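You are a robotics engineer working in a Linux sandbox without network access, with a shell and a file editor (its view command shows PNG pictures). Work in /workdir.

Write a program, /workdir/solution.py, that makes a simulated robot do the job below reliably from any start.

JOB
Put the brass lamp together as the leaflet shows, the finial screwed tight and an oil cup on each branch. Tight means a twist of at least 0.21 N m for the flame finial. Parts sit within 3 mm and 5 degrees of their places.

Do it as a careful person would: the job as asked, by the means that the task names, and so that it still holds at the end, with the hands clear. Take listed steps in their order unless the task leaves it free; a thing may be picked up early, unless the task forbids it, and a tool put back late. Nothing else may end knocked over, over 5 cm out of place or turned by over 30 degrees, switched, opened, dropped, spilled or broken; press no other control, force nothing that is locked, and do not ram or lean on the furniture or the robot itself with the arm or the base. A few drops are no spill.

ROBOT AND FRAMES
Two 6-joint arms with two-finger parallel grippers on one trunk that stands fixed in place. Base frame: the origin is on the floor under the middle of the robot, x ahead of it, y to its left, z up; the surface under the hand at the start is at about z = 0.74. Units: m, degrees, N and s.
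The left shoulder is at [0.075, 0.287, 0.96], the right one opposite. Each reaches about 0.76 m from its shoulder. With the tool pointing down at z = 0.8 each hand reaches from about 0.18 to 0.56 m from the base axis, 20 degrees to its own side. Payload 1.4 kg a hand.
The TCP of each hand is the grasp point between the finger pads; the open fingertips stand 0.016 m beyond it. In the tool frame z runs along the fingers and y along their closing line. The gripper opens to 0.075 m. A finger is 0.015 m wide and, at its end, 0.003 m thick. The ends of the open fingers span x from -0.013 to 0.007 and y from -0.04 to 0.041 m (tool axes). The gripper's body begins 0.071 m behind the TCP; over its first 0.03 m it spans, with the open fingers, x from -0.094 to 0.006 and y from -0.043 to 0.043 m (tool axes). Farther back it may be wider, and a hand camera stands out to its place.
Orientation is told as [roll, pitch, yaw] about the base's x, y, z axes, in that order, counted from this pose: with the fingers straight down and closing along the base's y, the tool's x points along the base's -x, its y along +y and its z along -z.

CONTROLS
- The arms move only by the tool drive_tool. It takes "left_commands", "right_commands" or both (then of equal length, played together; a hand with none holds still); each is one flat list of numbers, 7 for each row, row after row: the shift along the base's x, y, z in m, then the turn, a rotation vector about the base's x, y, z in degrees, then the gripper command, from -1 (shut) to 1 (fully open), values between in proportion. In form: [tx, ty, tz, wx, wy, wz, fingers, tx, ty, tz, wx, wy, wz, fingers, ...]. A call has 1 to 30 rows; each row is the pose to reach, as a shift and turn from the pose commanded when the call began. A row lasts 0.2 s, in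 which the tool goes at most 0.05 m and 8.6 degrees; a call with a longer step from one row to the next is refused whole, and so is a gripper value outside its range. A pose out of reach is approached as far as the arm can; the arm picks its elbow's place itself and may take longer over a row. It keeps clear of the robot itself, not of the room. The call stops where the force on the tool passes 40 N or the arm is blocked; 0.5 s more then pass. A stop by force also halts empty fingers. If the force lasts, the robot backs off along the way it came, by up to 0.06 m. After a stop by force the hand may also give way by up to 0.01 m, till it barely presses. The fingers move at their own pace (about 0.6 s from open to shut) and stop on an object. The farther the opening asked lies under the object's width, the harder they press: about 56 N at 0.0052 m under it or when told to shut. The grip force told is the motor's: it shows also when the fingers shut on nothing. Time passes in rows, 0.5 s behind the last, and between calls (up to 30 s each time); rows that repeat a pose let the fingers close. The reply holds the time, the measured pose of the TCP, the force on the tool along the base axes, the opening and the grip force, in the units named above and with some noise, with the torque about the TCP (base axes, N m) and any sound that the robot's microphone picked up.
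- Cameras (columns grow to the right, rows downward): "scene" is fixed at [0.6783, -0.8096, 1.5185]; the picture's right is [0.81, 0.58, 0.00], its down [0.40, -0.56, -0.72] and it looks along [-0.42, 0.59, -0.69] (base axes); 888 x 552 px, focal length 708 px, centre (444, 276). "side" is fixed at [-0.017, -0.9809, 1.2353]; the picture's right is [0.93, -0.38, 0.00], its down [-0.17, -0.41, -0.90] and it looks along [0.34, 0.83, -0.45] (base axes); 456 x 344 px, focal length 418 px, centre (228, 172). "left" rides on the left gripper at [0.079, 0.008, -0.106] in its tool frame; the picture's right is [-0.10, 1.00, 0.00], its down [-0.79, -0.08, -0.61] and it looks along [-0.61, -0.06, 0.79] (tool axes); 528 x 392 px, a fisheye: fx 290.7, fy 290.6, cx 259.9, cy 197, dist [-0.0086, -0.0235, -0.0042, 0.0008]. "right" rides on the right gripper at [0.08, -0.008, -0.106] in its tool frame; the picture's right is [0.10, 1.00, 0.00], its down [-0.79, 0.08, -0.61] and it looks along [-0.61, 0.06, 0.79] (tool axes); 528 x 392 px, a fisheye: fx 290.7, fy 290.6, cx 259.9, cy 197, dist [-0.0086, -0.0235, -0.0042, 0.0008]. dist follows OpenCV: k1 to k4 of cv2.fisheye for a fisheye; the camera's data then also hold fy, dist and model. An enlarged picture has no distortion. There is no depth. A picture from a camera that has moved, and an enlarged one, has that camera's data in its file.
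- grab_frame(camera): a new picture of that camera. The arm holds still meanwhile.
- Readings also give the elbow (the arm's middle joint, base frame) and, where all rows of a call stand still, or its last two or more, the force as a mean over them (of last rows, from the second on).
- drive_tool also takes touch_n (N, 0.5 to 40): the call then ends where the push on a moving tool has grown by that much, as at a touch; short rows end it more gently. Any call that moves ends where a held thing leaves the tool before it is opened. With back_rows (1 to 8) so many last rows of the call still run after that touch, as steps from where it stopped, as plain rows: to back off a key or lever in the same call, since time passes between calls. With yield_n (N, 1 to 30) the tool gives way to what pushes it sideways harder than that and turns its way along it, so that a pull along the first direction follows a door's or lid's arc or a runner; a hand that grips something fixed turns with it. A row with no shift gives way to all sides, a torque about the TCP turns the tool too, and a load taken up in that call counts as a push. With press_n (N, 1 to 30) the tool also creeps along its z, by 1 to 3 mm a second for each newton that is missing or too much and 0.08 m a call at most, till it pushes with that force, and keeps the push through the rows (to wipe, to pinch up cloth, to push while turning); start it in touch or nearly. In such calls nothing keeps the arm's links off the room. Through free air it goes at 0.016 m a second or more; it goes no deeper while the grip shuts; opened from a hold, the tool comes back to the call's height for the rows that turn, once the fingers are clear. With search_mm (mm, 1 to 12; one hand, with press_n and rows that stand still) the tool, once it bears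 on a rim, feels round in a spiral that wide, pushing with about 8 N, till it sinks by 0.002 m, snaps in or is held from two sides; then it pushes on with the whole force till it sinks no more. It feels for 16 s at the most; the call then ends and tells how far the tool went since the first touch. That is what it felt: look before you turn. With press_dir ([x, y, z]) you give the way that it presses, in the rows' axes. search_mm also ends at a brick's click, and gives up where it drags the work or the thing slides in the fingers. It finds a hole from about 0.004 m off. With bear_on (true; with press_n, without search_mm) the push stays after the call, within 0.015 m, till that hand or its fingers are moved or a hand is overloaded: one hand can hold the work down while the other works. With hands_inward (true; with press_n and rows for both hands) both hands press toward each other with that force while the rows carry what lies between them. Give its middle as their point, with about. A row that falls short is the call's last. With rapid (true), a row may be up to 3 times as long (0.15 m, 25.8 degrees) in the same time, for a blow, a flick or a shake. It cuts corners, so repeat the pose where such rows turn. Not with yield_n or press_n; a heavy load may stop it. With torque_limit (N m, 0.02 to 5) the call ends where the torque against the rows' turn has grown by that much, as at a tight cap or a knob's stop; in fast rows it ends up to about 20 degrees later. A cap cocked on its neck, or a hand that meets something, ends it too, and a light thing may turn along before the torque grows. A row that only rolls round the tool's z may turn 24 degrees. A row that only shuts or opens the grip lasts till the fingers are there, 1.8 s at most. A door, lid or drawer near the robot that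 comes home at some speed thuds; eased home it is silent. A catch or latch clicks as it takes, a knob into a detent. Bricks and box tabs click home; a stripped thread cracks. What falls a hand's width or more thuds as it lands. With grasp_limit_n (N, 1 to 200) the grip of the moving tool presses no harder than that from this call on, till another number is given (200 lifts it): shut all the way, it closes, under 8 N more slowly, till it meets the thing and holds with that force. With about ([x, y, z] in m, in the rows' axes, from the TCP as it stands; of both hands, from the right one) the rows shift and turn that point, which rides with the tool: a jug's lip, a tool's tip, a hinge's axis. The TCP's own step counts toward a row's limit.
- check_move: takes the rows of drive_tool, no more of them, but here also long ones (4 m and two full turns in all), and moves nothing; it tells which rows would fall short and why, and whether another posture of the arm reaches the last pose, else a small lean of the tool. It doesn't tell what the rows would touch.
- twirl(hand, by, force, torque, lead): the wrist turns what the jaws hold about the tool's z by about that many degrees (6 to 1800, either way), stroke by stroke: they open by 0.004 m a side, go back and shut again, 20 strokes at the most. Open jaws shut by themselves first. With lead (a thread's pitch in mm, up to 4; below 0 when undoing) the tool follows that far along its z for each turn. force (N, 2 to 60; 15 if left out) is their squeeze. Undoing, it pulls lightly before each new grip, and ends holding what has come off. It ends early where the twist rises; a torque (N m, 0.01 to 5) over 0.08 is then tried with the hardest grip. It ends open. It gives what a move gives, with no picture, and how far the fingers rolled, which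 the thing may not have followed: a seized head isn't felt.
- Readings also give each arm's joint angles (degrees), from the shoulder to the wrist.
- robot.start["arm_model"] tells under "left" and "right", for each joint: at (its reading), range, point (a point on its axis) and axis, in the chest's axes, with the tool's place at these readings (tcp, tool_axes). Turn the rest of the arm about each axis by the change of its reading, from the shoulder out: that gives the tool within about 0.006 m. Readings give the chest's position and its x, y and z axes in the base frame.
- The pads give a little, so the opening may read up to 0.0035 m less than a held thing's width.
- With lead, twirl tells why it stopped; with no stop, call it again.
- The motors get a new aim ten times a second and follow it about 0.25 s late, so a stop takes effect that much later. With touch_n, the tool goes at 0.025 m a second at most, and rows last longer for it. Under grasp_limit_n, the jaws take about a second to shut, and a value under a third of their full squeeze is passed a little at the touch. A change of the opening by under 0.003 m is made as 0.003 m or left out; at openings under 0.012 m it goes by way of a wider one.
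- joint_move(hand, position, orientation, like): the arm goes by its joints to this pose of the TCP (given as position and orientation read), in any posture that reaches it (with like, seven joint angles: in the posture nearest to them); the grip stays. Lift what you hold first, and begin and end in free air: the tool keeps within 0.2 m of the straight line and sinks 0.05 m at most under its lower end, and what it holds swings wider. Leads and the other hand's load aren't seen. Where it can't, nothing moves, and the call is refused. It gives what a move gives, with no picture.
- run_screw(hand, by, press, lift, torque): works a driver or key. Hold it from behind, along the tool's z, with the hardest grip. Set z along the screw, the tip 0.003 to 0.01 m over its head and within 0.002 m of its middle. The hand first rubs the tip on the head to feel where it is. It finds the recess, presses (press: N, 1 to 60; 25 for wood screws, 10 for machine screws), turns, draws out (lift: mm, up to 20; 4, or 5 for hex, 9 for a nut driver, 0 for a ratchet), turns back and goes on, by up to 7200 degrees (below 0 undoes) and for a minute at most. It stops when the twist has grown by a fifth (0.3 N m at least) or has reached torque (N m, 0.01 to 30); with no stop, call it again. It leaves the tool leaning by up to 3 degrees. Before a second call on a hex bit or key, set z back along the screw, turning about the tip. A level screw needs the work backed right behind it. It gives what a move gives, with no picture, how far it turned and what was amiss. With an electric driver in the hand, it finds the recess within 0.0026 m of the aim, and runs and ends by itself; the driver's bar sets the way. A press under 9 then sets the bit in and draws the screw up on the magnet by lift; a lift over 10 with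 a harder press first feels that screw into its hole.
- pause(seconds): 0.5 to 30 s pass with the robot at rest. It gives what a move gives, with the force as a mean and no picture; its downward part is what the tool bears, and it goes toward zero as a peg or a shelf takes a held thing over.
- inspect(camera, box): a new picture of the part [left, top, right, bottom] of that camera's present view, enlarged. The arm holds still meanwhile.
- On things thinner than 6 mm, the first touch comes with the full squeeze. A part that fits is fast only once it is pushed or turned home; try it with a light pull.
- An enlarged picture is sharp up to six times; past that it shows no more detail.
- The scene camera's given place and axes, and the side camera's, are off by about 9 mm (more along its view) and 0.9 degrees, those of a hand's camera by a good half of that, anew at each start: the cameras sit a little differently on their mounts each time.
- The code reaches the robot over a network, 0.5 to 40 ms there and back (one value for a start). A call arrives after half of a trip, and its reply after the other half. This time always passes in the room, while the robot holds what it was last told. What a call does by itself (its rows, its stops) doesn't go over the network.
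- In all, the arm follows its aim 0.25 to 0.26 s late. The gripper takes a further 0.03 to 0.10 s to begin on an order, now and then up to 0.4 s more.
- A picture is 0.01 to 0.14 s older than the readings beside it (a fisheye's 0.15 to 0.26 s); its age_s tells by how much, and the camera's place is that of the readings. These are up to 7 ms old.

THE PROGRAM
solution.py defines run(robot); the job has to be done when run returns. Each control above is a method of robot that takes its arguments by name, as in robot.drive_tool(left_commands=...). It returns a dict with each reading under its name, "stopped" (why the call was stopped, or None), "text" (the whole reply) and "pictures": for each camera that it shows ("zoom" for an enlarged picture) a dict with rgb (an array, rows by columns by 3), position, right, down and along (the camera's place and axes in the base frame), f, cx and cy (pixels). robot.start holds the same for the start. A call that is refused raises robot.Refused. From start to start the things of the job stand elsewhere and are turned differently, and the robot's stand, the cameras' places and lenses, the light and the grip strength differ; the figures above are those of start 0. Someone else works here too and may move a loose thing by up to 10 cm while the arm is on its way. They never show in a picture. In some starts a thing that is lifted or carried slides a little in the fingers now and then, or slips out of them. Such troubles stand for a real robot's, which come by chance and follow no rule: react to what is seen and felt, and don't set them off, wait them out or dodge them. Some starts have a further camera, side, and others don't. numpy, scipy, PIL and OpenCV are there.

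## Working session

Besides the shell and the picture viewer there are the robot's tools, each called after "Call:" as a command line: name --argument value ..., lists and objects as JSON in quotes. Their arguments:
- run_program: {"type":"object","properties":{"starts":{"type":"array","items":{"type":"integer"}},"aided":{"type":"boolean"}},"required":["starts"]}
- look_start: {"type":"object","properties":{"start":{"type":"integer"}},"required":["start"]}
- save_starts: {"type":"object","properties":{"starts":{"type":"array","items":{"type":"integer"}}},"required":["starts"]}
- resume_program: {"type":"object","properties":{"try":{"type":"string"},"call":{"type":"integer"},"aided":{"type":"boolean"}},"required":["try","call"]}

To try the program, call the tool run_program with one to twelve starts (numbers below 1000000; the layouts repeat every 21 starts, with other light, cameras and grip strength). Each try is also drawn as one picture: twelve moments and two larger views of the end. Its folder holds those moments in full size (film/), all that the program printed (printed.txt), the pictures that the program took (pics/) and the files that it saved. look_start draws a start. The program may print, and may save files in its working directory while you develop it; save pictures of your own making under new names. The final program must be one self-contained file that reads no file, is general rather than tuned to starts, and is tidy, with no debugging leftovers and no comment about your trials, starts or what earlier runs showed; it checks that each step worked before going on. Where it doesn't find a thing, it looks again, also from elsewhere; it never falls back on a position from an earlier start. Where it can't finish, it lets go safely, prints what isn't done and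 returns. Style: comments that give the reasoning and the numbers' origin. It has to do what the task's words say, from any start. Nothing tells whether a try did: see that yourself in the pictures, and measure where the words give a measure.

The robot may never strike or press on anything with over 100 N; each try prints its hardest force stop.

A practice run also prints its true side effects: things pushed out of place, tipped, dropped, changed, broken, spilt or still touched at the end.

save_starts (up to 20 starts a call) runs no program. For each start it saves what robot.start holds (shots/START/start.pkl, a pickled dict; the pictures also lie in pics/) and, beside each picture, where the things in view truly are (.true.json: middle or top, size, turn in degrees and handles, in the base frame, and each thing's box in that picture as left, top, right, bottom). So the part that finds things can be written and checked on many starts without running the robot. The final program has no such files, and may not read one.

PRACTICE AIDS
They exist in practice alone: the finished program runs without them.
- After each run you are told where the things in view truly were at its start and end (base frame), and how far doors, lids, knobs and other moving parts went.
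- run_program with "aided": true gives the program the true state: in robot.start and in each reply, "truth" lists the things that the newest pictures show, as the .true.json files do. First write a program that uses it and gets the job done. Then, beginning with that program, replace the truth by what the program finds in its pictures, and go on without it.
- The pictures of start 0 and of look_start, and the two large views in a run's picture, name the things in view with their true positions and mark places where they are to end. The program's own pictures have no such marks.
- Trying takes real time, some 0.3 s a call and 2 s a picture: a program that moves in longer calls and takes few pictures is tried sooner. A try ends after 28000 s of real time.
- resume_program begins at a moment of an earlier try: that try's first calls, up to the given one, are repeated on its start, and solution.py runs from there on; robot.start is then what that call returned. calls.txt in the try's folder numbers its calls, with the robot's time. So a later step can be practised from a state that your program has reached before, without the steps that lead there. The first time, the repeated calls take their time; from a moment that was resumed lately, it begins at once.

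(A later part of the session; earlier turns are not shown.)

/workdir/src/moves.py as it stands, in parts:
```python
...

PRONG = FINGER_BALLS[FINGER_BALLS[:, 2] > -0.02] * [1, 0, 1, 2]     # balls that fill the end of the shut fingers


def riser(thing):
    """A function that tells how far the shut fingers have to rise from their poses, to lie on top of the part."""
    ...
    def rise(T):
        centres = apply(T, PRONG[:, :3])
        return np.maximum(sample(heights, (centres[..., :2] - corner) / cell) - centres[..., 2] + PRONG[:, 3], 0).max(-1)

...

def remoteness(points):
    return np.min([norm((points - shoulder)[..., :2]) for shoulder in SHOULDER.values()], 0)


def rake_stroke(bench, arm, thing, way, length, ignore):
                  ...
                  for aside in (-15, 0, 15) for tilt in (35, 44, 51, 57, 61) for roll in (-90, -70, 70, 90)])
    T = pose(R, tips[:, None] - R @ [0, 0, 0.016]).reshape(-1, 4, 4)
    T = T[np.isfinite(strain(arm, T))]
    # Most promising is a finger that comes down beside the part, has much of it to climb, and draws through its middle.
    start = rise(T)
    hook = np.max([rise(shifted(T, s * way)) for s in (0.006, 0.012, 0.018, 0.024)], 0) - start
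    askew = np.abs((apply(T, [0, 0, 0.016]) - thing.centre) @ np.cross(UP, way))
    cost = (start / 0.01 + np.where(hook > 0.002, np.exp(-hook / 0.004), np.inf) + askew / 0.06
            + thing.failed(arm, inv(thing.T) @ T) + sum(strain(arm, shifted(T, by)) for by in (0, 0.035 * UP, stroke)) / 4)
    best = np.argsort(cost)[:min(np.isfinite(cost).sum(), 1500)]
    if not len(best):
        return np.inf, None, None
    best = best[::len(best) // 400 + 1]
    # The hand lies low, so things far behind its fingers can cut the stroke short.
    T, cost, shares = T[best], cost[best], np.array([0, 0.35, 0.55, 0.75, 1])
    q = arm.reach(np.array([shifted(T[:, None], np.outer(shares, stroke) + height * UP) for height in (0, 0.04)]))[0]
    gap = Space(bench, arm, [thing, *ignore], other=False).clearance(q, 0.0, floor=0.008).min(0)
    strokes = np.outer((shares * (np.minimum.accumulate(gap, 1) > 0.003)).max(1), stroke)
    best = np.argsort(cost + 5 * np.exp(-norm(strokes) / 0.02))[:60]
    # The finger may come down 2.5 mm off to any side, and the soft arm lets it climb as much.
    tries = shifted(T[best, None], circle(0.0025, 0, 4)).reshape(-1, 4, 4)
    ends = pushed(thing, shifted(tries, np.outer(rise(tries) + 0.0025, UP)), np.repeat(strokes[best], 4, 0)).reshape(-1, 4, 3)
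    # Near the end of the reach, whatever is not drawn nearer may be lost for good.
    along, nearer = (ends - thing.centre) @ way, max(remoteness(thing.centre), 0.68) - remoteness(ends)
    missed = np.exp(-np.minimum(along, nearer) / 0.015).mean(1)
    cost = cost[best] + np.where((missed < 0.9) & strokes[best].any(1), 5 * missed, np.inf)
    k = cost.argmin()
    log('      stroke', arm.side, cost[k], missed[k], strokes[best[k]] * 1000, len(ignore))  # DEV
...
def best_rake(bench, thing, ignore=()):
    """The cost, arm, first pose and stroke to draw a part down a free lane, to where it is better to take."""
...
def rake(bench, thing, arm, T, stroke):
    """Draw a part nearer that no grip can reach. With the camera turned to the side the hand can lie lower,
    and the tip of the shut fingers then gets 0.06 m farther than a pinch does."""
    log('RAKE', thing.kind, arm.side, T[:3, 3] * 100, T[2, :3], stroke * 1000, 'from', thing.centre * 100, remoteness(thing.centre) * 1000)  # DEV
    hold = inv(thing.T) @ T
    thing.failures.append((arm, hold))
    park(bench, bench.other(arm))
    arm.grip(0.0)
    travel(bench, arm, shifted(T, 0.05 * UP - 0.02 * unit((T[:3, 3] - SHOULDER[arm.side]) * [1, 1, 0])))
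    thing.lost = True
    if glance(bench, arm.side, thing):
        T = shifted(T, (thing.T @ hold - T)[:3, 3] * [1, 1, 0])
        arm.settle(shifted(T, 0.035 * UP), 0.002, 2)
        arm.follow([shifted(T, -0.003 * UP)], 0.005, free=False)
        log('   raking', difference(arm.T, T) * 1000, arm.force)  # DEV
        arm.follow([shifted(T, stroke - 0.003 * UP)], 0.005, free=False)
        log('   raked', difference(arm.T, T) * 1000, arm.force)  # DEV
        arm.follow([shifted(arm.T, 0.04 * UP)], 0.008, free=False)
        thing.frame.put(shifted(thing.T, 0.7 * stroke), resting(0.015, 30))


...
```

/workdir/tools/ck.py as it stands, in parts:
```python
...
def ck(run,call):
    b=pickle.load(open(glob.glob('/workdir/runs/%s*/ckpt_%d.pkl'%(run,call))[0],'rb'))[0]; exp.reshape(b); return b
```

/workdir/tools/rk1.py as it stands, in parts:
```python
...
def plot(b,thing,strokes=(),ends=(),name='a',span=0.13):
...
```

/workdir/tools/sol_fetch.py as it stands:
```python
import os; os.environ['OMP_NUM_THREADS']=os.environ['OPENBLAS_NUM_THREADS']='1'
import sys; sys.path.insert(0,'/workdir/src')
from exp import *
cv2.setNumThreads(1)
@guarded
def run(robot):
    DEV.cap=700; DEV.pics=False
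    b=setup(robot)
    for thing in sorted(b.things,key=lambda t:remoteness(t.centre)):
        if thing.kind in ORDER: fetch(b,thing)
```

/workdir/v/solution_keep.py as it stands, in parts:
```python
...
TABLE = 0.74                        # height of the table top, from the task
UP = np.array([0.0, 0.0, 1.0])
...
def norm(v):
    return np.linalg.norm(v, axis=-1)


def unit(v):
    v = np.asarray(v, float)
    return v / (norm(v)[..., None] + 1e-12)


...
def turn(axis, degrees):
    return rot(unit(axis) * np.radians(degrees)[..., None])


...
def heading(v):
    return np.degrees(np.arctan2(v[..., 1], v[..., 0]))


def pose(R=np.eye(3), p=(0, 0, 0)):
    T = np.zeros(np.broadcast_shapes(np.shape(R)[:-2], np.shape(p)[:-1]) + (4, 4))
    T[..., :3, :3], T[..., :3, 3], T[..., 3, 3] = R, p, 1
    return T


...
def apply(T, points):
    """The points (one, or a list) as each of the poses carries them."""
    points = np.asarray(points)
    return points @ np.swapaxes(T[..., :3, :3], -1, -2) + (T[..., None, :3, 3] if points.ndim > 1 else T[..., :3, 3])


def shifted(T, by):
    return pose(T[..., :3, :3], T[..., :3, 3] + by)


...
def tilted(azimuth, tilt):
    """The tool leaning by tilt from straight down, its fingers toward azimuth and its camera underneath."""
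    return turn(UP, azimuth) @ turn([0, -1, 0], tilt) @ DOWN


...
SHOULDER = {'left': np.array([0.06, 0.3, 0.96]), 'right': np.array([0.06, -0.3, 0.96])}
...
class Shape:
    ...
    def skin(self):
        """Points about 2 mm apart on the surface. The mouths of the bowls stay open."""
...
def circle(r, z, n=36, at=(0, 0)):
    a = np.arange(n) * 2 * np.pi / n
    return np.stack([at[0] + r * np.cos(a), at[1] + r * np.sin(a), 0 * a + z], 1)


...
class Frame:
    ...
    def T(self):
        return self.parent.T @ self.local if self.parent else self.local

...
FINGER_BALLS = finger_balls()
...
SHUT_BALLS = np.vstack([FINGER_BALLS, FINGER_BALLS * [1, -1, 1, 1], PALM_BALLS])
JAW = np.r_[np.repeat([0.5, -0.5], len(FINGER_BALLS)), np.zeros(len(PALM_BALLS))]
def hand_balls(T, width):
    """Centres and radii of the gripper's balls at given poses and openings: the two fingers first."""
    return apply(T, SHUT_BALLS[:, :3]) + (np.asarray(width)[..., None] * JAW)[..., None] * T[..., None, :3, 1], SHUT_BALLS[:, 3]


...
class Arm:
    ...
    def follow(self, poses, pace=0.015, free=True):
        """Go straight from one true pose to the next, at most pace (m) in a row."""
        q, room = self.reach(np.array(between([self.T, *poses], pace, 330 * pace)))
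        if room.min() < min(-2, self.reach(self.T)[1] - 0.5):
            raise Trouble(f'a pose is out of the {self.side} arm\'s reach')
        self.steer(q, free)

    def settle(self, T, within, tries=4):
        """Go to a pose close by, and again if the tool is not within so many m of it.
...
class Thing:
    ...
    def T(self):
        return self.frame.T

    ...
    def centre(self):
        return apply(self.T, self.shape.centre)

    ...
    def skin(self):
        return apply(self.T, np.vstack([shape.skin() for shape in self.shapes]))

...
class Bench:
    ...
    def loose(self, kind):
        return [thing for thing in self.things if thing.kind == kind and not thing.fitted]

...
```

```bash
cd /workdir; cat src/arm.py; cat tools/rk1.py | head -60
```

```text
from edges import *


# --- The arms ------------------------------------------------------------------------------------------------

# N, going by how far each part bends the arm
WEIGHT = {'dish': 1.8, 'stout': 1.45, 'ring': 3.0, 'slim': 1.2, 'branch': 1.0,
          'bowl': 1.9, 'bead': 0.65, 'finial': 0.8, 'cup': 0.7}


def finger_balls():
    """Balls that fill one finger, as x, y, z, radius in m, with y counted from the middle of the shut jaws."""
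    cuts = np.array(DIMS['finger'])[::-1]
    balls = []
    for z in (14.8, 12.5, 9.5, 6, 2, -3, -9, -16, -24, -33, -43, -53):
        front, back, gap, thick = (np.interp(z, cuts[:, 0], cuts[:, k]) for k in range(1, 5))
        r = thick / 2
        count = int((front - back - 2 * r) / max(3, 1.6 * r)) + 2
        balls += [(x, gap + r, z, r) for x in np.linspace(front - r, back + r, count)]
    return np.array(balls) / 1000


FINGER_BALLS = finger_balls()
# The rails and the motor of the gripper, then the camera on its stalk; the task gives the outer measures.
PALM_BALLS = np.array([(x, y, -72, 15) for x in (-81, -56, -31, -6) for y in (-35, -12, 12, 35)]
                      + [(-44, 0, z, 36) for z in (-108, -138, -168)] + [(-82, 0, -105, 20)]
                      + [(x, y, -97, 18) for x in (-82, -10) for y in (-27, 27)]
                      + [(x, 0, -117, 10) for x in (0, 16, 32, 48, 64)] + [(85, 0, -115, 20)]) / 1000
TIPS = np.tile(FINGER_BALLS[:, 2] > -0.03, 2)
SHUT_BALLS = np.vstack([FINGER_BALLS, FINGER_BALLS * [1, -1, 1, 1], PALM_BALLS])
JAW = np.r_[np.repeat([0.5, -0.5], len(FINGER_BALLS)), np.zeros(len(PALM_BALLS))]


def hand_balls(T, width):
    """Centres and radii of the gripper's balls at given poses and openings: the two fingers first."""
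    return apply(T, SHUT_BALLS[:, :3]) + (np.asarray(width)[..., None] * JAW)[..., None] * T[..., None, :3, 1], SHUT_BALLS[:, 3]


def link_balls(side, q):
    """Centres and radii of balls round the links, sized from pictures of the robot."""
    _, points, axes = forward(side, q)
    _, shoulder, elbow, knuckle, wrist, _ = np.moveaxis(points, -2, 0)
    balls = [(wrist, 0.042), (wrist - 0.065 * axes[..., 4, :], 0.046), (knuckle, 0.052), (elbow, 0.058)]
    balls += [(elbow + (knuckle - elbow) * t, 0.05) for t in (0.2, 0.4, 0.6, 0.8)]
    balls += [(shoulder + (elbow - shoulder) * t, r) for t, r in ((0, 0.055), (0.27, 0.044), (0.52, 0.042), (0.77, 0.042))]
    return np.stack([c for c, _ in balls], -2), np.array([r for _, r in balls])


def shaded(eye, X, centres, radii):
    """Which of the points the balls hide from the eye."""
    ray, C = X - eye, centres - eye
    t = np.clip(ray @ C.T / (ray * ray).sum(1)[:, None], 0, 1)
    return (norm(ray[:, None] * t[..., None] - C) < radii).any(1)


def home_for(side, eye):
    """A place to wait at, over the rod's height and out to the arm's own side, that hides little from the eye."""
    s, homes = -MIRROR[side], []
    work = np.array([(x, y, TABLE + z) for x in np.arange(0.33, 0.72, 0.04) for y in np.arange(-0.45, 0.46, 0.04)
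                     for z in np.arange(0, 0.01 + 0.2 * (np.hypot(x - 0.48, y) < 0.1), 0.03)])
    for x, y, z, azimuth, tilt in ((0.29, 0.47, 1.02, 35, 25), (0.3, 0.47, 1.2, 35, 60), (0.08, 0.58, 1.02, 88, 25),
                                   (0.25, 0.52, 1.3, 50, 85)):
        T = pose(tilted(azimuth * s, tilt), [x, y * s, z])
        hidden = shaded(eye, work, *hand_balls(T, 0.075)) | shaded(eye, work, *link_balls(side, inverse(side, T)[0]))
        homes.append((hidden.mean() + 0.015 * len(homes), T))
    return min(homes, key=lambda home: home[0])[1]


def between(poses, shift, degrees):
    """The way from the first pose through the others, in steps of at most that shift (m) and turn."""
    rows = []
    for here, ahead in zip(poses, poses[1:]):
        step = difference(ahead, here)
        count = int(max(norm(step[:3]) / shift, np.degrees(norm(step[3:])) / degrees)) + 1
        rows += [nudged(here, step * k / count) for k in range(1, count + 1)]
    return rows


PLAY = doubt(0.0008, 0.2)      # what changes from move to move: twice the scatter seen in free air


def arm_errors():
    """Mean and covariance of what parts the true tool from its reading, as the hands' cameras measure it.

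    Six numbers each: the joints' zeros, a shift and turn of the whole arm at its shoulder, the gripper's seat
    on the wrist, and the play. The wrist's zeros are the large ones, and the shift makes up for most of the
    way that the fourth joint's error carries the tool."""
    mean = np.r_[np.zeros(6), 0.0006, 0, -0.0024, 0, -0.016, 0, 0.0006, -0.0002, -0.0009, np.zeros(9)]
    cov = block_diag(np.diag(np.radians([0.35, 0.35, 0.35, 3, 1.5, 2]) ** 2),
                     doubt([0.002, 0.003, 0.002], [0.12, 0.4, 0.2]), doubt(0.0007, 0.25), PLAY)
    tie = np.eye(24)
    tie[6:9, 3] = 0.231, 0, -0.042
    return mean, tie @ cov @ tie.T


def flex(q):
    """Degrees by which the links bend under their own weight, unseen by the motors; measured likewise."""
    _, lift, bend, nod, tilt, _ = np.moveaxis(np.radians(q), -1, 0)
    pitch, none = lift + bend + nod, 0 * lift
    return np.stack([none, 0.43 * np.sin(lift) + 0.45 * np.sin(lift + bend - FORE_BEND), none,
                     0.67 * np.sin(pitch), -0.58 * np.cos(pitch) * np.cos(tilt), none], -1)


class Arm:
    """One arm: its motion, and its true tool pose T as the filter's correction of the reading."""
    GIVE = 0.07     # the links bend by this share of what a load or a push takes the motors off their aim
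    # Degrees by which each link is measured to trail its aim. In the first joint, which no weight holds to one
    # side, part of that is backlash: the readings do not show it, though it is 2.5 mm at the tool.
    FRICTION, BACKLASH = np.array([0.27, 0.23, 0.23, 0.22, 0.16, 0.15]), 0.15
    STIFFNESS = np.radians([80, 80, 80, 10, 10, 10])    # N m a degree, measured: 3 N bend the arm by 0.02 m

    def __init__(self, bench, side):
        self.bench, self.side = bench, side
        self.index, self.errors = bench.belief.enrol(self, 24), arm_errors()[0]
        self.loose = slice(self.index.stop - 6, self.index.stop)
        self.mistrust(1)
        self.read = self.command = read_pose(bench.robot.start, side)
        self.swivel = inverse(side, self.read)[0][0]
        self.note(bench.robot.start)
        self.opening, self.sag, self.working = self.width, np.zeros(6), 0.0
        self.held = self.pad = self.span = None
        self.home = home_for(side, np.array(bench.robot.start['pictures']['scene']['position']))
        self.lens = View(bench.robot.start['pictures'][side])
        self.camera = Frame(bench.belief, self.lens.read, doubt([0.004, 0.004, 0.006], 0.45, self.lens.read[:3, :3]), self)

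    def basis(self, q):
        """How each of the errors moves the tool at these joint angles."""
        T, points, axes = forward(self.side, q)
        return np.hstack([np.vstack([np.cross(axes, T[:3, 3] - points).T, axes.T]),
                          lever(T[:3, 3] - SHOULDER[self.side]), np.kron(np.eye(2), T[:3, :3]), np.eye(6)])

    def nudge(self, x):
        self.errors = self.errors + x
        zeros, base, seat, self.slack = self.errors.reshape(4, 6)
        self.zeros, self.seat = np.degrees(zeros) + self.give, nudged(np.eye(4), seat)
        self.base = shifted(about(SHOULDER[self.side], rot(base[3:])), base[:3])
        self.T = self.posed(self.q)

    def motion(self, at):
        J = np.zeros((6, len(self.bench.belief.cov)))
        J[:, self.index] = lever(at - self.T[:3, 3]) @ self.slopes
        return J

    def mistrust(self, share):
        """Add a share of the doubt that there is about the arm's errors at the start."""
        self.bench.belief.cov[self.index, self.index] += share * arm_errors()[1]

    def loosen(self, cov):
        self.bench.belief.cov[self.loose, self.loose] += cov

    def note(self, reply):
        """Take in a reading. What was learned of the sag and play fades over about 0.1 m or 30 degrees."""
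        self.width, self.force = reply[self.side + '_grip_width'], np.array(reply[self.side + '_contact_force'])
        self.twist = reply[self.side + '_ft_torque'][2]
        self.q = inverse(self.side, read_pose(reply, self.side))[0]
        self.give = self.GIVE * np.clip(self.q - inverse(self.side, self.command)[0], -4, 4)
        self.q[0] = self.swivel = np.clip(self.swivel, self.q[0] - self.BACKLASH, self.q[0] + self.BACKLASH)
        before, self.read = self.read, forward(self.side, self.q)[0]
        self.slopes = self.basis(self.q)
        moved = difference(self.read, before)
        moved = norm(moved[:3]) / 0.1 + norm(moved[3:]) / 0.5
        kept = np.exp(-moved)
        self.bench.belief.cov[self.loose] *= kept
        self.bench.belief.cov[:, self.loose] *= kept
        backlash = self.slopes[:, 0] * np.radians(self.BACKLASH) * (min(moved / 0.01, 1) * 0.3 + 0.5 * (1 - kept))
        self.loosen((1 - kept ** 2) * PLAY + np.outer(backlash, backlash))
        self.nudge(np.r_[np.zeros(18), (kept - 1) * self.errors[18:]])

    def reach(self, T):
        """Joint readings and room left for true tool poses."""
        q, room = inverse(self.side, inv(self.base) @ nudged(T, -self.slack) @ inv(self.seat), self.zeros)
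        return q - flex(q), room

    def posed(self, q):
        """True tool poses for joint readings."""
        return nudged(self.base @ forward(self.side, q + flex(q) + self.zeros)[0] @ self.seat, self.slack)

    def balls(self, q=None, width=None):
        """Centres and radii of the balls of the hand and the links, now or at given joint angles."""
        hand = hand_balls(self.T if q is None else self.posed(q), self.width if width is None else width)
        links = link_balls(self.side, (self.q if q is None else q) + self.zeros)
        return np.concatenate([hand[0], apply(self.base, links[0])], -2), np.r_[hand[1], links[1]]

    def droop(self, q):
        """Degrees by which the joints give under the part in the hand, or the twist that it works against."""
        T, points, axes = forward(self.side, q)
        torque = self.working * UP
        if self.holds():
            middle = apply(T @ self.held.frame.local, self.held.shape.centre)
            torque = WEIGHT[self.held.kind] * np.cross(UP, middle[..., None, :] - points)
        return (axes * torque).sum(-1) / self.STIFFNESS

    def aim(self, q):
        """The commanded poses at which the arm would stand at these joint angles, if it touched nothing."""
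        q = q - self.droop(q)
        # The elbow is straight at 14 degrees. Keeping it bent, with its neighbours making up, costs 2 mm of reach.
        T = forward(self.side, q + np.maximum(23 - q[..., 2:3], 0) * [0, -0.49, 1, -0.51, 0, 0])[0]
        return shifted(T @ pose(rot(-self.sag[3:])), -self.sag[:3])

    def send(self, rows, **options):
        """One call of the drive, through the poses."""
        bench, steps = self.bench, np.array([difference(T, self.command) for T in rows])
        grip = np.full(len(rows), np.clip(self.opening / 0.0375 - 1, -1, 1))
        order = {self.side + '_commands': np.column_stack([steps[:, :3], np.degrees(steps[:, 3:]), grip]).ravel().tolist()}
        # A row that falls short would move the commanded pose without a word, so the robot is asked first.
        if np.abs(steps).max() > 0.005 and any('short' in key for key in bench.call('check_move', **order)):
            log('SHORT', bench.robot.last['text'], len(rows), self.q, inverse(self.side, rows[-1]))  # DEV
            raise Trouble(f'the {self.side} arm would fall short')
        reply = bench.call('drive_tool', **order, **options)
        self.command = rows[-1]
        for arm in bench.arms:
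            if reply['stopped']:    # the robot then aims both hands at where they are
                arm.command = read_pose(reply, arm.side)
            arm.note(reply)
        if reply['stopped']:
            self.command = self.aim(self.q)
            raise Trouble(f'the {self.side} arm was stopped: {reply["stopped"]}')

    def play(self, poses, **options):
        """Command the poses in turn, in rows that keep within 0.05 m and 8.6 degrees, and come to rest:
        the arm trails by 0.25 s, and a picture may be as much older than its readings."""
        rows = between([self.command, *poses], 0.045, 7.5)
        rows += rows[-1:] * 2
        while rows:
            turns = [norm(difference(T, self.command)[3:]) for T in rows[:30]]
            count = np.argmax(np.append(turns, np.inf) > 2.5)
            self.send(rows[:count], **options)
            rows = rows[count:]
        for _ in range(2):
            behind = difference(self.aim(self.q), self.command)
            if norm(behind[:3]) < 0.025 and norm(behind[3:]) < 0.12:
                return
            log('astray', self.side, behind * 1000, self.force, self.q)  # DEV
            self.send([self.command] * 5)
        raise Trouble(f'the {self.side} arm is held up')

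    def steer(self, q, free=True):
        """Go through the postures, each joint aimed ahead by its friction and the tool above by its sag.

        The sag (base axes for the shift, tool axes for the turn) is learned only in free air, and only by a
        share of each miss, as much of that is scatter. In touch, what the tool falls short by tells the push."""
        way = np.clip(np.diff(q, axis=0, prepend=[self.q]) / 0.15, -1, 1)
        for swivel in q[:, 0]:
            self.swivel = np.clip(self.swivel, swivel - self.BACKLASH, swivel + self.BACKLASH)
        self.play(self.aim(q + self.FRICTION * way))
        if free:
            miss = difference(self.read, forward(self.side, q[-1])[0])
            DEV.bend(self, np.r_[miss, self.sag] * 1000, way[-1], len(q))  # DEV
            step = np.r_[np.clip(miss[:3], -0.006, 0.006), np.clip(miss[3:] @ self.read[:3, :3], -0.02, 0.02)]
            self.sag = self.sag + 0.45 * step

    def follow(self, poses, pace=0.015, free=True):
        """Go straight from one true pose to the next, at most pace (m) in a row."""
        q, room = self.reach(np.array(between([self.T, *poses], pace, 330 * pace)))
        if room.min() < min(-2, self.reach(self.T)[1] - 0.5):
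            raise Trouble(f'a pose is out of the {self.side} arm\'s reach')
        self.steer(q, free)

    def settle(self, T, within, tries=4):
        """Go to a pose close by, and again if the tool is not within so many m of it.

        A tool that stays well off touches something: what it falls short by is then no sag to be learned."""
        sag, misses = self.sag, [np.inf]
        for _ in range(tries):
            error = difference(T, self.T)
            if norm(error[:3]) < within and norm(error[3:]) < 0.008 + within * 4:
                return
            self.follow([T])
            misses.append(norm(difference(T, self.T)[:3]))
            if min(misses[-2:]) > 0.003 and misses[-1] > 0.75 * misses[-2]:
                self.sag = sag
                log('      blocked', difference(T, self.T) * 1000, self.force)  # DEV
                return
            log('      settle', difference(T, self.T) * 1000, self.sag * 1000)  # DEV

    def holds(self):
        """Whether the fingers still stand about as far apart as when they took the thing."""
        return self.held is not None and self.width > 0.6 * self.span

    def slipped(self, cov):
        """Allow for the held part having moved round the pinch."""
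        J = lever(self.held.T[:3, 3] - apply(self.T, self.pad))
        self.held.frame.loosen(J @ cov @ J.T)

    def relax(self):
        """Stop pushing: aim the arm at where it is."""
        self.working = 0.0
        self.steer(self.q[None], free=False)

    def grip(self, opening, force=None):
        """Set the opening; with a force, shut on a thing."""
        if opening and self.holds():
            raise Trouble(f'the {self.side} hand is not free')
        self.opening = opening
        self.play([self.command], **({'grasp_limit_n': force} if force else {}))
from ck import *
from job import *
import cv2
def plot(b,thing,strokes=(),ends=(),name='a',span=0.13):
    S=3200; c=thing.centre[:2]; img=np.full((int(2*span*S),int(2*span*S),3),255,np.uint8)
    def px(p): return (int((c[1]-p[1]+span)*S),int((c[0]-p[0]+span)*S))
    for t in b.things:
        for p in t.skin()[::2]:
            if p[2]<TABLE+.04: cv2.circle(img,px(p),1,(0,140,220) if t is thing else (150,150,150),-1)
    for p in b.clutter:
        if p[2]<TABLE+.04: cv2.circle(img,px(p),1,(200,150,150),-1)
    for T in ends:
        for p in apply(T,thing.shape.skin()[::6]): cv2.circle(img,px(p),1,(0,180,0),-1)
    for s in SHOULDER.values():
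        for r in (.70,.72): cv2.circle(img,px(s),int(r*S),(255,200,200),1)
    for T,shift in strokes:
        tip=apply(T,[0,0,.016]); cv2.arrowedLine(img,px(tip),px(tip+shift),(0,0,255),1,tipLength=.05)
        for x in FINGER_BALLS[FINGER_BALLS[:,2]>-.02]: cv2.circle(img,px(apply(T,x[:3]*[1,0,1])),int(2*x[3]*S),(60,60,60),1)
    cv2.imwrite(f'/workdir/v/{name}.png',img)
if __name__=='__main__':
  for call,name in ((61,'b'),(90,'c'),(171,'f')):
    b=ck('043_start165',call)
    thing=min(b.loose('branch'),key=lambda t:norm(t.centre[:2]-[.72,-.05]))
    t0=time.time(); s=best_rake(b,thing); print(call,thing.centre,time.time()-t0, s[0].side, s[1][:3,3], s[2:], norm((thing.centre-SHOULDER['right'])[:2]))
    plot(b,thing,[(s[1],-s[2]*s[3])],name=name)
```

```bash
cd /workdir; grep -n -E "RAKE|raking|raked|TROUBLE|EASE|stroke" runs/058_start18/log.txt | cut -c1-200 | head -60; cat src/dims.py
```

```text
181:  63       stroke right 2.01 0.05 [-42.5 -11.4   0. ] 0
182:  63       stroke right 1.98 0.32 [-24.2 -14.    0. ] 0
183:  63       stroke right 3.14 0.08 [-44.   0.   0.] 0
184:  63       stroke right 1.72 0.16 [-19.8 -19.8   0. ] 0
185:  63       stroke right 1.75 0.27 [-40.  -69.3   0. ] 0
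186:  63       stroke right 2.26 0.07 [-42.5  11.4   0. ] 0
187:  63 EASE 2.89 2.89 0
188:  63 RAKE branch right [ 76.7 -14.4  75.2] [-0.  -0.9 -0.5] [-19.8 -19.8   0. ] from [ 74.3 -14.5  75.3] 700.49
194:  76 TROUBLE the right arm is held up 
216: 100       stroke right 2.93 0.23 [-52. -30.   0.] 0
217: 100       stroke right 3.12 0.27 [-27.   -7.2   0. ] 0
218: 100       stroke right 2.23 0.08 [-42.4 -42.4   0. ] 0
219: 100       stroke right 3.9 0.4 [-40.  -69.3   0. ] 0
220: 100       stroke right 4.48 0.6 [-15.5 -58.    0. ] 0
221: 100 EASE 4.18 4.18 0
222: 100 RAKE branch right [ 76.  -13.5  75.2] [-0.3 -0.8 -0.5] [-42.4 -42.4   0. ] from [ 75.6 -13.2  74.9] 716.36
225: 108    raking [  4.7   0.6   9.3   3.5 -22.7   1. ] [-0.8 -0.3  1.3]
226: 110    raked [-35.4 -38.8  10.    3.8 -54.    8.6] [2.2 1.  0. ]
253: 127       stroke right 0.89 0.04 [-52. -30.   0.] 0
254: 127       stroke right 1.01 0.12 [-42.5 -11.4   0. ] 0
255: 127 EASE 2.32 2.32 0
256: 127 RAKE branch right [ 73.9 -15.7  75.4] [-0.3 -0.7 -0.6] [-52. -30.   0.] from [ 72.2 -16.7  74.9] 675.14
259: 135    raking [ 1.7 -0.   0.9  1.6 -8.9 -2. ] [-1.6  0.3  0.8]
260: 137    raked [-45.2 -26.2   3.5   6.7 -38.    7.6] [ 1.5  0.7 -0.3]
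305: 189       stroke right 4.88 0.66 [-24.2 -14.    0. ] 0
306: 189       stroke left inf 1.0 [-0. -0.  0.] 0
307: 189       stroke right 3.01 0.34 [-31.1 -31.1   0. ] 0
308: 189       stroke right 4.0 0.46 [-27.    7.2   0. ] 0
309: 189       stroke left inf 1.0 [-0. -0.  0.] 0
310: 189       stroke right 2.02 0.21 [-22.  -38.1   0. ] 0
311: 189       stroke right 4.71 0.58 [-27.   -7.2   0. ] 0
312: 189       stroke right 4.66 0.54 [-28.   0.   0.] 0
313: 189       stroke right 4.17 0.62 [-21.2  12.2   0. ] 0
314: 189       stroke right 2.27 0.34 [-15.5 -58.    0. ] 0
315: 189 EASE 4.05 4.05 0
316: 189 RAKE branch right [72.3 -6.1 75.3] [-0.3  0.8 -0.5] [-22.  -38.1   0. ] from [72.9 -4.8 74.9] 714.69
319: 198    raking [  4.2   1.3   5.1   8.  -19.2  -1.7] [-1.4 -1.1  0.4]
320: 200    raked [-15.1 -32.8   6.7  21.8 -38.1   2.9] [ 1.9  1.3 -0.6]
370: 229       stroke right 2.11 0.11 [-38.1 -22.    0. ] 0
371: 229       stroke right 2.26 0.28 [-27.   -7.2   0. ] 0
372: 229       stroke left inf 1.0 [-0. -0.  0.] 0
373: 229       stroke right 1.54 0.1 [-31.1 -31.1   0. ] 0
374: 229       stroke left inf 1.0 [-0. -0.  0.] 0
375: 229       stroke right 1.61 0.11 [-30. -52.   0.] 0
376: 229       stroke right 2.51 0.29 [-38.1  22.    0. ] 0
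377: 229       stroke right 1.7 0.14 [-20.7 -77.3   0. ] 0
378: 229 EASE 3.16 3.16 0
379: 229 RAKE branch right [72.5 -6.6 75.3] [-0.3  0.8 -0.5] [-31.1 -31.1   0. ] from [71.3 -7.7 74.8] 690.25
383: 241    raking [ 1.8  1.   2.7  2.5 -8.5  1.7] [-1.8 -0.4  1.3]
384: 243    raked [-27.7 -27.8   5.   14.7 -35.6   1.3] [1.2 0.9 0. ]
435: 273       stroke left inf 1.0 [-0. -0.  0.] 0
436: 273       stroke right 1.05 0.03 [-69.3 -40.    0. ] 0
437: 273       stroke left inf 1.0 [-0. -0.  0.] 0
438: 273       stroke right 1.51 0.16 [-37.2 -10.    0. ] 0
439: 273       stroke left inf 1.0 [-0. -0.  0.] 0
440: 273       stroke right 0.88 0.02 [-56.6 -56.6   0. ] 0
441: 273       stroke left inf 1.0 [-0.  0.  0.] 0
442: 273       stroke right 1.25 0.13 [-38.5   0.    0. ] 0
443: 273 EASE 2.27 2.27 0
444: 273 RAKE branch right [70.8 -8.5 75.6] [-0.   0.7 -0.7] [-52.7 -52.7   0. ] from [ 69.1 -10.   74.8] 661.71
# --- The drawn shapes ----------------------------------------------------------------------------------------

# All in mm, fitted to the outlines in enlarged pictures. Pairs are radius and height of a turned profile,
# from the bottom up, unless told otherwise. A part with a bore has that as its last pair.
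DIMS = {
    'foot': [(74.7, 2.3), (74.89, 6.68), (64.0, 8.0), (61.0, 11.0), (60.01, 15.62), (48.25, 20.61), (34.14, 26.34),
             (19.0, 32.0), (19.0, 36.0), (22.48, 37.03), (21.05, 40.52)],
    'rod': [(3.97, 41.0), (3.98, 205.0), (3.97, 205.2), (3.8, 217.31), (2.93, 219.0)],
    # The pan, then the hub in it.
    'dish': [(10.0, 0.0), (27.0, 1.6), (41.0, 4.6), (49.94, 10.5), (50.07, 11.01), (12.0, 19.0), (11.0, 20.0),
             (4.48, 20.0)],
    # Of the stems and the bead, the lower half.
    'stout': [(10.46, 0.0), (11.48, 1.69), (9.9, 4.91), (7.25, 7.48), (11.09, 9.63), (10.05, 10.93), (16.59, 14.87),
              (19.36, 17.52), (4.52, 40.0)],
    'slim': [(10.47, 0.0), (11.48, 1.68), (8.04, 7.71), (7.9, 9.88), (11.04, 12.0), (8.74, 13.87), (11.25, 18.67),
             (13.19, 22.27), (4.52, 50.0)],
    'bead': [(9.88, 0.0), (13.37, 1.97), (14.94, 5.01), (14.91, 7.0), (4.56, 14.0)],
    # The disc; the radii between which a socket lies; a socket's half width, and the bore.
    'ring': [(28.99, 18.0), (12.14, 24.8), (4.83, 4.52)],
    # The long rows are five-pointed rims: a height, and the radii from a point to the notch beside it.
    'bowl': [(12.0, 0.0), (30.8, 3.0), (8.7, 42.5, 42.4, 38.8, 37.6, 37.2), (16.3, 51.7, 51.4, 45.1, 43.3, 43.3),
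             (12.0, 25.0), (11.0, 26.0), (4.46, 26.0)],
    'cup': [(11.61, 0.0), (12.21, 0.61), (8.72, 6.55), (8.38, 10.02), (15.78, 12.91),
            (16.14, 18.5, 19.59, 18.91, 18.99, 17.5), (28.0, 25.07, 24.86, 22.39, 21.48, 21.6), (3.8, 0.0)],
    'finial': [(11.65, 0.0), (13.06, 1.35), (12.85, 9.94), (7.67, 14.34), (6.08, 16.29), (5.88, 20.66),
               (6.5, 19.21), (15.14, 29.41), (15.51, 33.55), (10.54, 45.83), (0.83, 58.39),     # the flat flame
               (3.0, 0.6), (4.47, 0.0)],                        # its half thickness and its bevel; the bore
    'branch': [(5.91, 4.39, 16.0), (-3.83, 9.8, 5.78, 16.44),   # the tenon and the block over it
               (4.98,), (3.87, 14.08), (10.59, 25.03), (15.86, 26.89), (26.6, 25.51), (36.23, 8.67),
               (45.08, 7.28), (54.52, 8.06), (59.06, 13.95),    # the tube: its radius, and x, z along it
               (59.91,), (6.0, 16.71), (9.93, 19.62), (9.95, 21.72), (3.97, 28.61), (2.6, 30.66),   # x; collar and pin
               (19.79, 15.34, 6.99, 1.42)],                     # the eye: x, z, radius and half thickness
    # Cuts across a finger, in tool axes: z, x of the front and the back, y of the inner face, and the
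    # thickness at the front and the back.
    'finger': [(16.0, 4.79, -4.66, 0.0, 1.8, 1.8), (14.4, 6.33, -6.33, -0.24, 2.72, 2.31),
               (-12.92, 6.59, -30.9, 0.69, 6.58, 4.0), (-35.0, 6.9, -52.97, 1.97, 14.29, 6.0),
               (-56.0, 8.22, -85.0, 2.88, 20.8, 10.0)],
}
```

```bash
cd /workdir; tools/ed <<'E'
sub('moves.py',
("""def remoteness(points):""","""def headroom(thing):
    \"\"\"The shift that takes fingers from the table to well over a part.\"\"\"
    return max(thing.skin()[:, 2].max() - TABLE + 0.01, 0.035) * UP


def remoteness(points):"""),
("""for by in (0, 0.035 * UP, stroke)) / 4)""","""for by in (0, headroom(thing), stroke)) / 4)"""),
("""    T, cost, shares = T[best], cost[best], np.array([0, 0.35, 0.55, 0.75, 1])
""","""    T, cost, shares = T[best], cost[best], np.array([0, 0.35, 0.55, 0.75, 1])
"""),
("""    best = np.argsort(cost + 5 * np.exp(-norm(strokes) / 0.02))[:60]
""","""    # A tall part tips over if the finger comes down on it, so that must not be a near thing.
    cost += np.maximum(np.max([rise(shifted(T, by)) for by in circle(0.006, 0, 8)], 0) - 0.018, 0) / 0.004
    best = np.argsort(cost + 5 * np.exp(-norm(strokes) / 0.02))[:60]
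"""),
("""shifted(T, 0.05 * UP - 0.02 * unit(""","""shifted(T, headroom(thing) + 0.015 * UP - 0.02 * unit("""),
("""arm.settle(shifted(T, 0.035 * UP), 0.002, 2)""","""arm.settle(shifted(T, headroom(thing)), 0.002, 2)"""),
("""arm.follow([shifted(arm.T, 0.04 * UP)], 0.008, free=False)
        thing.frame""","""arm.follow([shifted(arm.T, 0.04 * UP)], 0.008, free=False)
        thing.frame"""))
E
cd tools; cat > rk7.py <<'E'
from rk1 import *
import moves
b=ck('058_start18',63)
thing=max(b.loose('branch'),key=lambda t:remoteness(t.centre)*(abs(t.centre[1]+.145)<.02))
print(thing.centre, headroom(thing))
t0=time.time(); c,arm,T,s=best_rake(b,thing); print(c,arm.side,T[:3,3],s,time.time()-t0)
r=riser(thing); print([round(float(r(shifted(T,by)[None])[0])*1000) for by in circle(.006,0,8)])
plot(b,thing,[(T,s)],name='a')
E
python3 rk7.py
```

```text
[ 0.7 -0.1  0.8] [0.  0.  0.1]
4.191955058348978 right [ 0.8 -0.1  0.8] [-0. -0.  0.] 10.560264587402344
[0, 0, 0, 8, 23, 23, 10, 8]
```

```bash
cd /workdir/tools; python3 - <<'E'
from rk1 import *
np.set_printoptions(precision=4,suppress=True)
b=ck('058_start18',63)
thing=max(b.loose('branch'),key=lambda t:remoteness(t.centre)*(abs(t.centre[1]+.145)<.02))
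print(thing.centre, headroom(thing), thing.T)
E
```

```text
[ 0.7431 -0.145   0.7526] [0.     0.     0.0511] [[ 0.7985  0.5169  0.3085  0.7152]
 [-0.4845  0.856  -0.1801 -0.1281]
 [-0.3572 -0.0057  0.934   0.7567]
 [ 0.      0.      0.      1.    ]]
```

View /workdir/v/a.png

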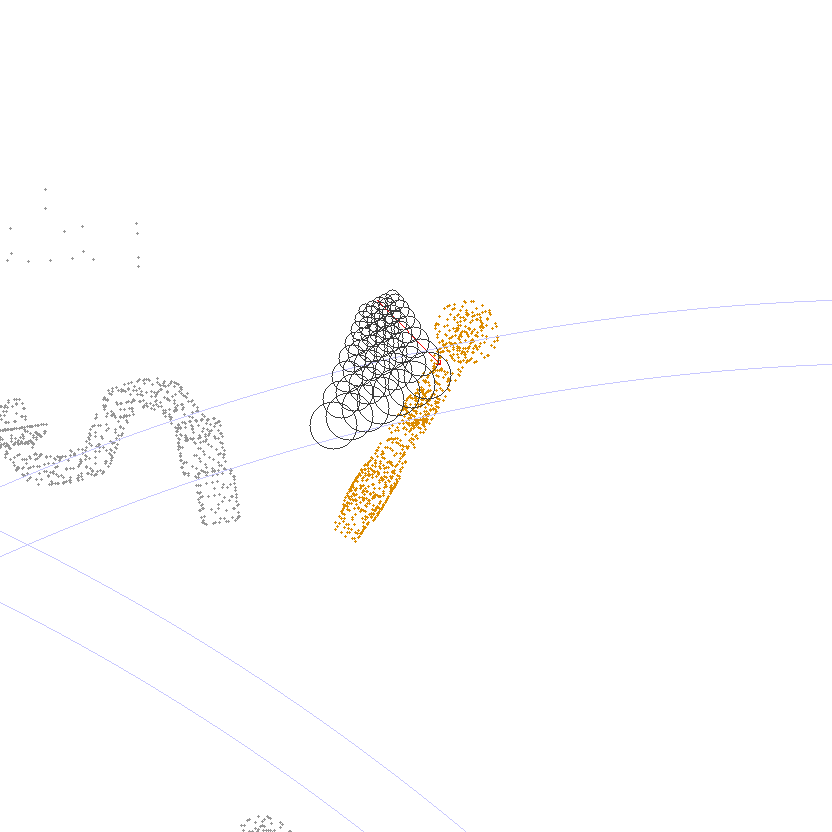

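```bash
cd /workdir; sed -n 1,75p src/space.py; sed -n 186,196p runs/058_start18/log.txt | cut -c1-220; cd tools; python3 - <<'E'
from rk1 import *
import moves
np.set_printoptions(precision=4,suppress=True,linewidth=200)
b=ck('058_start18',63)
thing=max(b.loose('branch'),key=lambda t:remoteness(t.centre)*(abs(t.centre[1]+.145)<.02))
print(len(PRONG),len(FINGER_BALLS))
az=heading(thing.centre-SHOULDER['right'])
for aside in (-15,0,15):
  for tilt in (57,61):
    for roll in (-90,-70,70,90):
        R=tilted(az+aside,tilt)@turn(UP,roll)
        if norm(R[2]-[0,-.87,-.5])<.12:
            T=pose(R,[.767,-.144,.752]); c,r=hand_balls(T,0.0); d=cKDTree(thing.skin()).query(c)[0]-r
            print(aside,tilt,roll,R[2],'min',d.min()*1000,SHUT_BALLS[d.argmin()]*1000, riser(thing)(T[None])*1000)
E
```

```text
from arm import *


# --- Keeping clear -------------------------------------------------------------------------------------------

TRUNK = np.array([[-0.2, -0.42, 0.0], [0.125, 0.42, 0.89]])     # corners of the plate that carries the arms
CLEAR = 0.015       # m kept round the hand on free moves: several times the error of a fast move


class Space:
    """Everything that one arm has to keep clear of, as it stands now."""

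    def __init__(self, bench, arm, ignore=(), other=True):
        self.arm = arm
        things = [t for t in bench.things if t not in ignore and t is not arm.held]
        self.tree = cKDTree(np.vstack([bench.clutter] + [t.skin() for t in things]), balanced_tree=False, compact_nodes=False)
        self.other = bench.other(arm).balls() if other else None

    def clearance(self, q, width, load=None, floor=0.0):
        """Least free distance for each posture. Bulky parts of the arm count 5 mm larger than the fingertips.

        load: points of a held thing, in tool axes. floor: how much lower the table counts."""
        centres, radii = self.arm.balls(q, width)
        radii = radii + 0.005 * np.r_[~TIPS, np.ones(len(radii) - len(TIPS))]
        if load is not None:
            centres = np.concatenate([apply(self.arm.posed(q), load), centres], -2)
            radii = np.r_[np.zeros(len(load)), radii]
        small = radii < 0.02
        gap = centres[..., 2] - TABLE + floor - radii
        for mine, far in ((small, 0.035), (~small, 0.09)):
            apart = self.tree.query(centres[..., mine, :], distance_upper_bound=far)[0]
            gap[..., mine] = np.minimum(gap[..., mine], apart - radii[mine])
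        gap = gap.min(-1)
        # By its own checks, the robot keeps about 0.04 m from its plate and 0.015 m from its upper arm.
        ends, sizes = centres[..., :-4, :], radii[:-4]
        outside = np.maximum(np.maximum(TRUNK[0] - ends, ends - TRUNK[1]), 0)
        gap = np.minimum(gap, (norm(outside) - sizes).min(-1) - 0.034)
        links = len(radii) - 12
        hand = np.r_[:links - len(PALM_BALLS):5, links - len(PALM_BALLS):links]
        upper = norm(centres[..., hand, None, :] - centres[..., None, -4:, :])
        gap = np.minimum(gap, (upper - radii[hand, None] - radii[-4:]).min((-1, -2)) - 0.01)
        if self.other is not None:
            mine, theirs = ((r > 0.006) | (np.arange(len(r)) % 6 == 0) for r in (radii, self.other[1]))
            apart = norm(centres[..., mine, None, :] - self.other[0][theirs])
            gap = np.minimum(gap, (apart - radii[mine, None] - self.other[1][theirs]).min((-1, -2)) - 0.015)
        return gap

    def route(self, goal, width):
        """Joint angles along a free way to the goal. If need be, it first leads out of the tight ends."""
        start, load = self.arm.q, self.arm.held.load() if self.arm.held else None
        with suppress(Trouble):
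            return self.link(start, goal, width, load)
        outward, inward = self.escape(start, width, load), self.escape(goal, width, load)
        return np.vstack([outward, self.link(outward[-1], inward[-1], width, load), inward[::-1]])

    def escape(self, q, width, load):
        """Small steps from a posture into the open, each the one of many drawn that gains most room."""
        way, draw = [q], np.random.default_rng(0)
        for _ in range(10):
            steps = way[-1] + np.linspace(0, 1, 5)[:, None, None] * draw.normal(0, [1, 1, 1, 2, 2, 3], (80, 6))
            gap = np.minimum(self.clearance(steps, width, load), 2 * CLEAR)
            gain = (gap[-1] - gap[0]) * (gap.min(0) > gap[0] - 0.0005) * (self.arm.reach(self.arm.posed(steps[-1]))[1] > 1)
            if gain.max() > 0.0005:
                way.append(steps[-1, gain.argmax()])
        return np.array(way)

    def link(self, start, goal, width, load):
        """A free way between two postures: direct, or by way of one or two drawn ones."""
        arm = self.arm
        ends = self.clearance(np.array([start, goal]), width, load)
        tips = arm.posed(np.array([start, goal]))[:, :3, 3]

        def leg(a, b):
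            return a + np.linspace(0, 1, int(np.abs((b - a) * [1, 1, 1, 0.6, 0.5, 0.4]).max() / 2) + 2)[1:, None] * (b - a)

  63       stroke right 2.26 0.07 [-42.5  11.4   0. ] 0
  63 EASE 2.89 2.89 0
  63 RAKE branch right [ 76.7 -14.4  75.2] [-0.  -0.9 -0.5] [-19.8 -19.8   0. ] from [ 74.3 -14.5  75.3] 700.49
  69    fit#34 right branch q 0.97 sur 3 share 1.00 [-0.7 -4.9 -3.5] 
  71       settle [ 0.3 -0.4 -5.3 -4.4  4.5 -1.1] [ 0.1 -0.2  3.5  5.6  0.4  0.1]
  72       settle [ 1.5  0.2  2.9  2.5 -8.5 -1.8] [-0.6 -0.2  2.4  2.  -0.5  0.4]
  74 astray right [ 12.4   4.   31.5  18.9 -71.4   7.6] [-0.6 -0.2  2.4] [ 12.1  90.5  30.8  -2.9  74.6 -96.3]
  75 astray right [ 12.4   4.   31.6  17.3 -72.2   7.6] [-0.2  0.3  3.2] [ 12.2  90.5  30.8  -2.9  74.7 -96.3]
  76 TROUBLE the right arm is held up 
  90    fit#35 scene foot q 0.92 sur 0 share 1.00 [-0.   0.  -0.1] 
  91    fit#36 scene bowl q 0.86 sur 0 share 1.00 [ 0.  -0.3  0.2] 
51 75
-15 57 -90 [-0.     -0.8387 -0.5446] min -8.44241920012728 [-15.6207  12.685  -53.       9.935 ] [0.]
-15 61 -90 [-0.     -0.8746 -0.4848] min -8.982237132141586 [-15.6207  12.685  -53.       9.935 ] [0.]
0 57 -90 [-0.     -0.8387 -0.5446] min -6.635221802859241 [-23.304   10.7017 -43.       8.385 ] [0.]
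0 61 -90 [-0.     -0.8746 -0.4848] min -7.4430521709748625 [-23.304   10.7017 -43.       8.385 ] [7.8753]
15 57 -90 [-0.     -0.8387 -0.5446] min -7.432412764784217 [-34.465   10.7017 -43.       8.385 ] [0.]
15 61 -90 [-0.     -0.8746 -0.4848] min -7.164899169935788 [-34.465   10.7017 -43.       8.385 ] [0.]
```

```bash
cd /workdir; tools/ed <<'E'
sub('moves.py',
("""    # A tall part tips over if the finger comes down on it, so that must not be a near thing.
    cost += np.maximum(np.max([rise(shifted(T, by)) for by in circle(0.006, 0, 8)], 0) - 0.018, 0) / 0.004
""",""),
("""    best = np.argsort(cost)[:min(np.isfinite(cost).sum(), 1500)]
""","""    # Behind their ends the fingers are wide, and would tip a tall part over as they come down.
    T, start, cost = (a[np.isfinite(cost)] for a in (T, start, cost))
    heel = cKDTree(thing.skin()).query(apply(shifted(T, np.outer(start, UP)), HEEL[:, :3]), distance_upper_bound=0.025)[0]
    cost += np.exp(-(heel - HEEL[:, 3]).min(1, initial=0.02) / 0.003)
    best = np.argsort(cost)[:min((cost < 9).sum(), 1500)]
"""),
("""    # balls that fill the end of the shut fingers
""","""    # balls that fill the end of the shut fingers
HEEL = SHUT_BALLS[(SHUT_BALLS[:, 2] < -0.02) & (JAW != 0)]          # and the rest of them
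"""))
E
sed -n '/^PRONG/,/^HEEL/p' src/moves.py; cd tools; python3 rk7.py
```

```text
PRONG = FINGER_BALLS[FINGER_BALLS[:, 2] > -0.02] * [1, 0, 1, 2]     # balls that fill the end of the shut fingers
HEEL = SHUT_BALLS[(SHUT_BALLS[:, 2] < -0.02) & (JAW != 0)]          # and the rest of them
[ 0.7 -0.1  0.8] [0.  0.  0.1]
4.302107550664746 right [ 0.8 -0.2  0.8] [-0.  0.  0.] 14.757936954498291
[21, 22, 24, 27, 28, 26, 23, 20]
```

View /workdir/v/a.png

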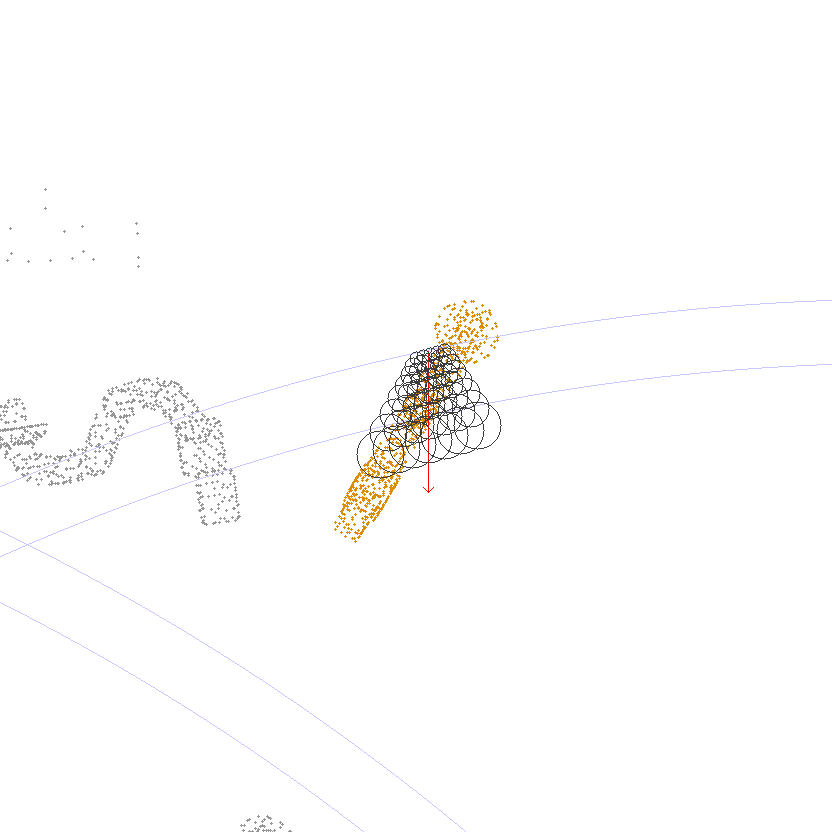

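```bash
cd /workdir; tools/ed <<'E'
sub('moves.py',
("""    T, start, cost = (a[np.isfinite(cost)] for a in (T, start, cost))
    heel = cKDTree(thing.skin()).query(apply(shifted(T, np.outer(start, UP)), HEEL[:, :3]), distance_upper_bound=0.025)[0]
    cost += np.exp(-(heel - HEEL[:, 3]).min(1, initial=0.02) / 0.003)
""","""    T, start, cost = (a[np.isfinite(cost)] for a in (T, start, cost))
    heel = cKDTree(thing.skin()).query(apply(shifted(T, np.outer(start, UP)), HEEL[:, :3]), distance_upper_bound=0.025)[0]
    cost += np.exp(-(heel - HEEL[:, 3]).min(1, initial=0.02) / 0.003)
    T = shifted(T, np.outer(np.maximum(start - 0.008, 0), UP))      # a finger that lies on the part bears on it with 5 N
"""))
E
cd tools; export OMP_NUM_THREADS=1 OPENBLAS_NUM_THREADS=1; (timeout 560 python3 rk4.py 18 4 > ../v/d1.txt 2>&1 &  timeout 560 python3 rk4.py 15 1 17 > ../v/d2.txt 2>&1; wait); cat ../v/d1.txt ../v/d2.txt
```

```text
18 58s ! e3.46/3.46 rake(br 700>693) ! e3.43/3.43 rake(br 693>637) ! put(br 36.7 13.4) ! e3.72/3.72 rake(br 715>681) ! e2.8/2.8 rake(br 681>646) ! e1.71/1.71 rake(br 646>621)
4 10s ! e2.63/2.63 rake(br 726>674) ! e2.1/2.1 rake(br 674>629) ! put(br 37.5 -16.4)
15 38s ! e1.72/1.72 rake(br 432>425) ! e2.34/2.34 rake(br 688>641) ! put(br 36.7 -23.3)
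1 4s ! e1.27/1.27 rake(fi 650>601) ! put(cu 45.7 -10.4)
17 7s ! e2.35/2.35 rake(br 694>661) ! e2.83/2.83 rake(br 661>648) ! put(br 52.8 27.8)
```

```bash
cd /workdir; grep -E "RAKE|EASE|fetch" runs/058_start15/log.txt | cut -c1-170 | head -30; cp tools/sol_fetch.py solution.py
```

```text
  63 fetch finial 0.72
  63 fetch stout 0.35
  63 fetch cup 0.21
  63 fetch cup 0.22
  63 fetch ring 0.83
  63 fetch cup 0.22
  63 fetch slim 0.24
  63 fetch branch 2.05
  63 fetch dish 0.44
  63 fetch bead 1.26
  63 fetch bowl 0.32
  63 fetch branch 2.44
  63 fetch cup 3.18
  63 fetch branch 2.18
  63 fetch branch inf
  63 EASE 2.29 2.29 0
  63 RAKE branch right [68.5  3.  75.4] [-0.3  0.7 -0.6] [-42.4 -42.4   0. ] from [68.6  2.  74.9] 685.33
  93 fetch branch inf
 129 fetch branch 1.96
```

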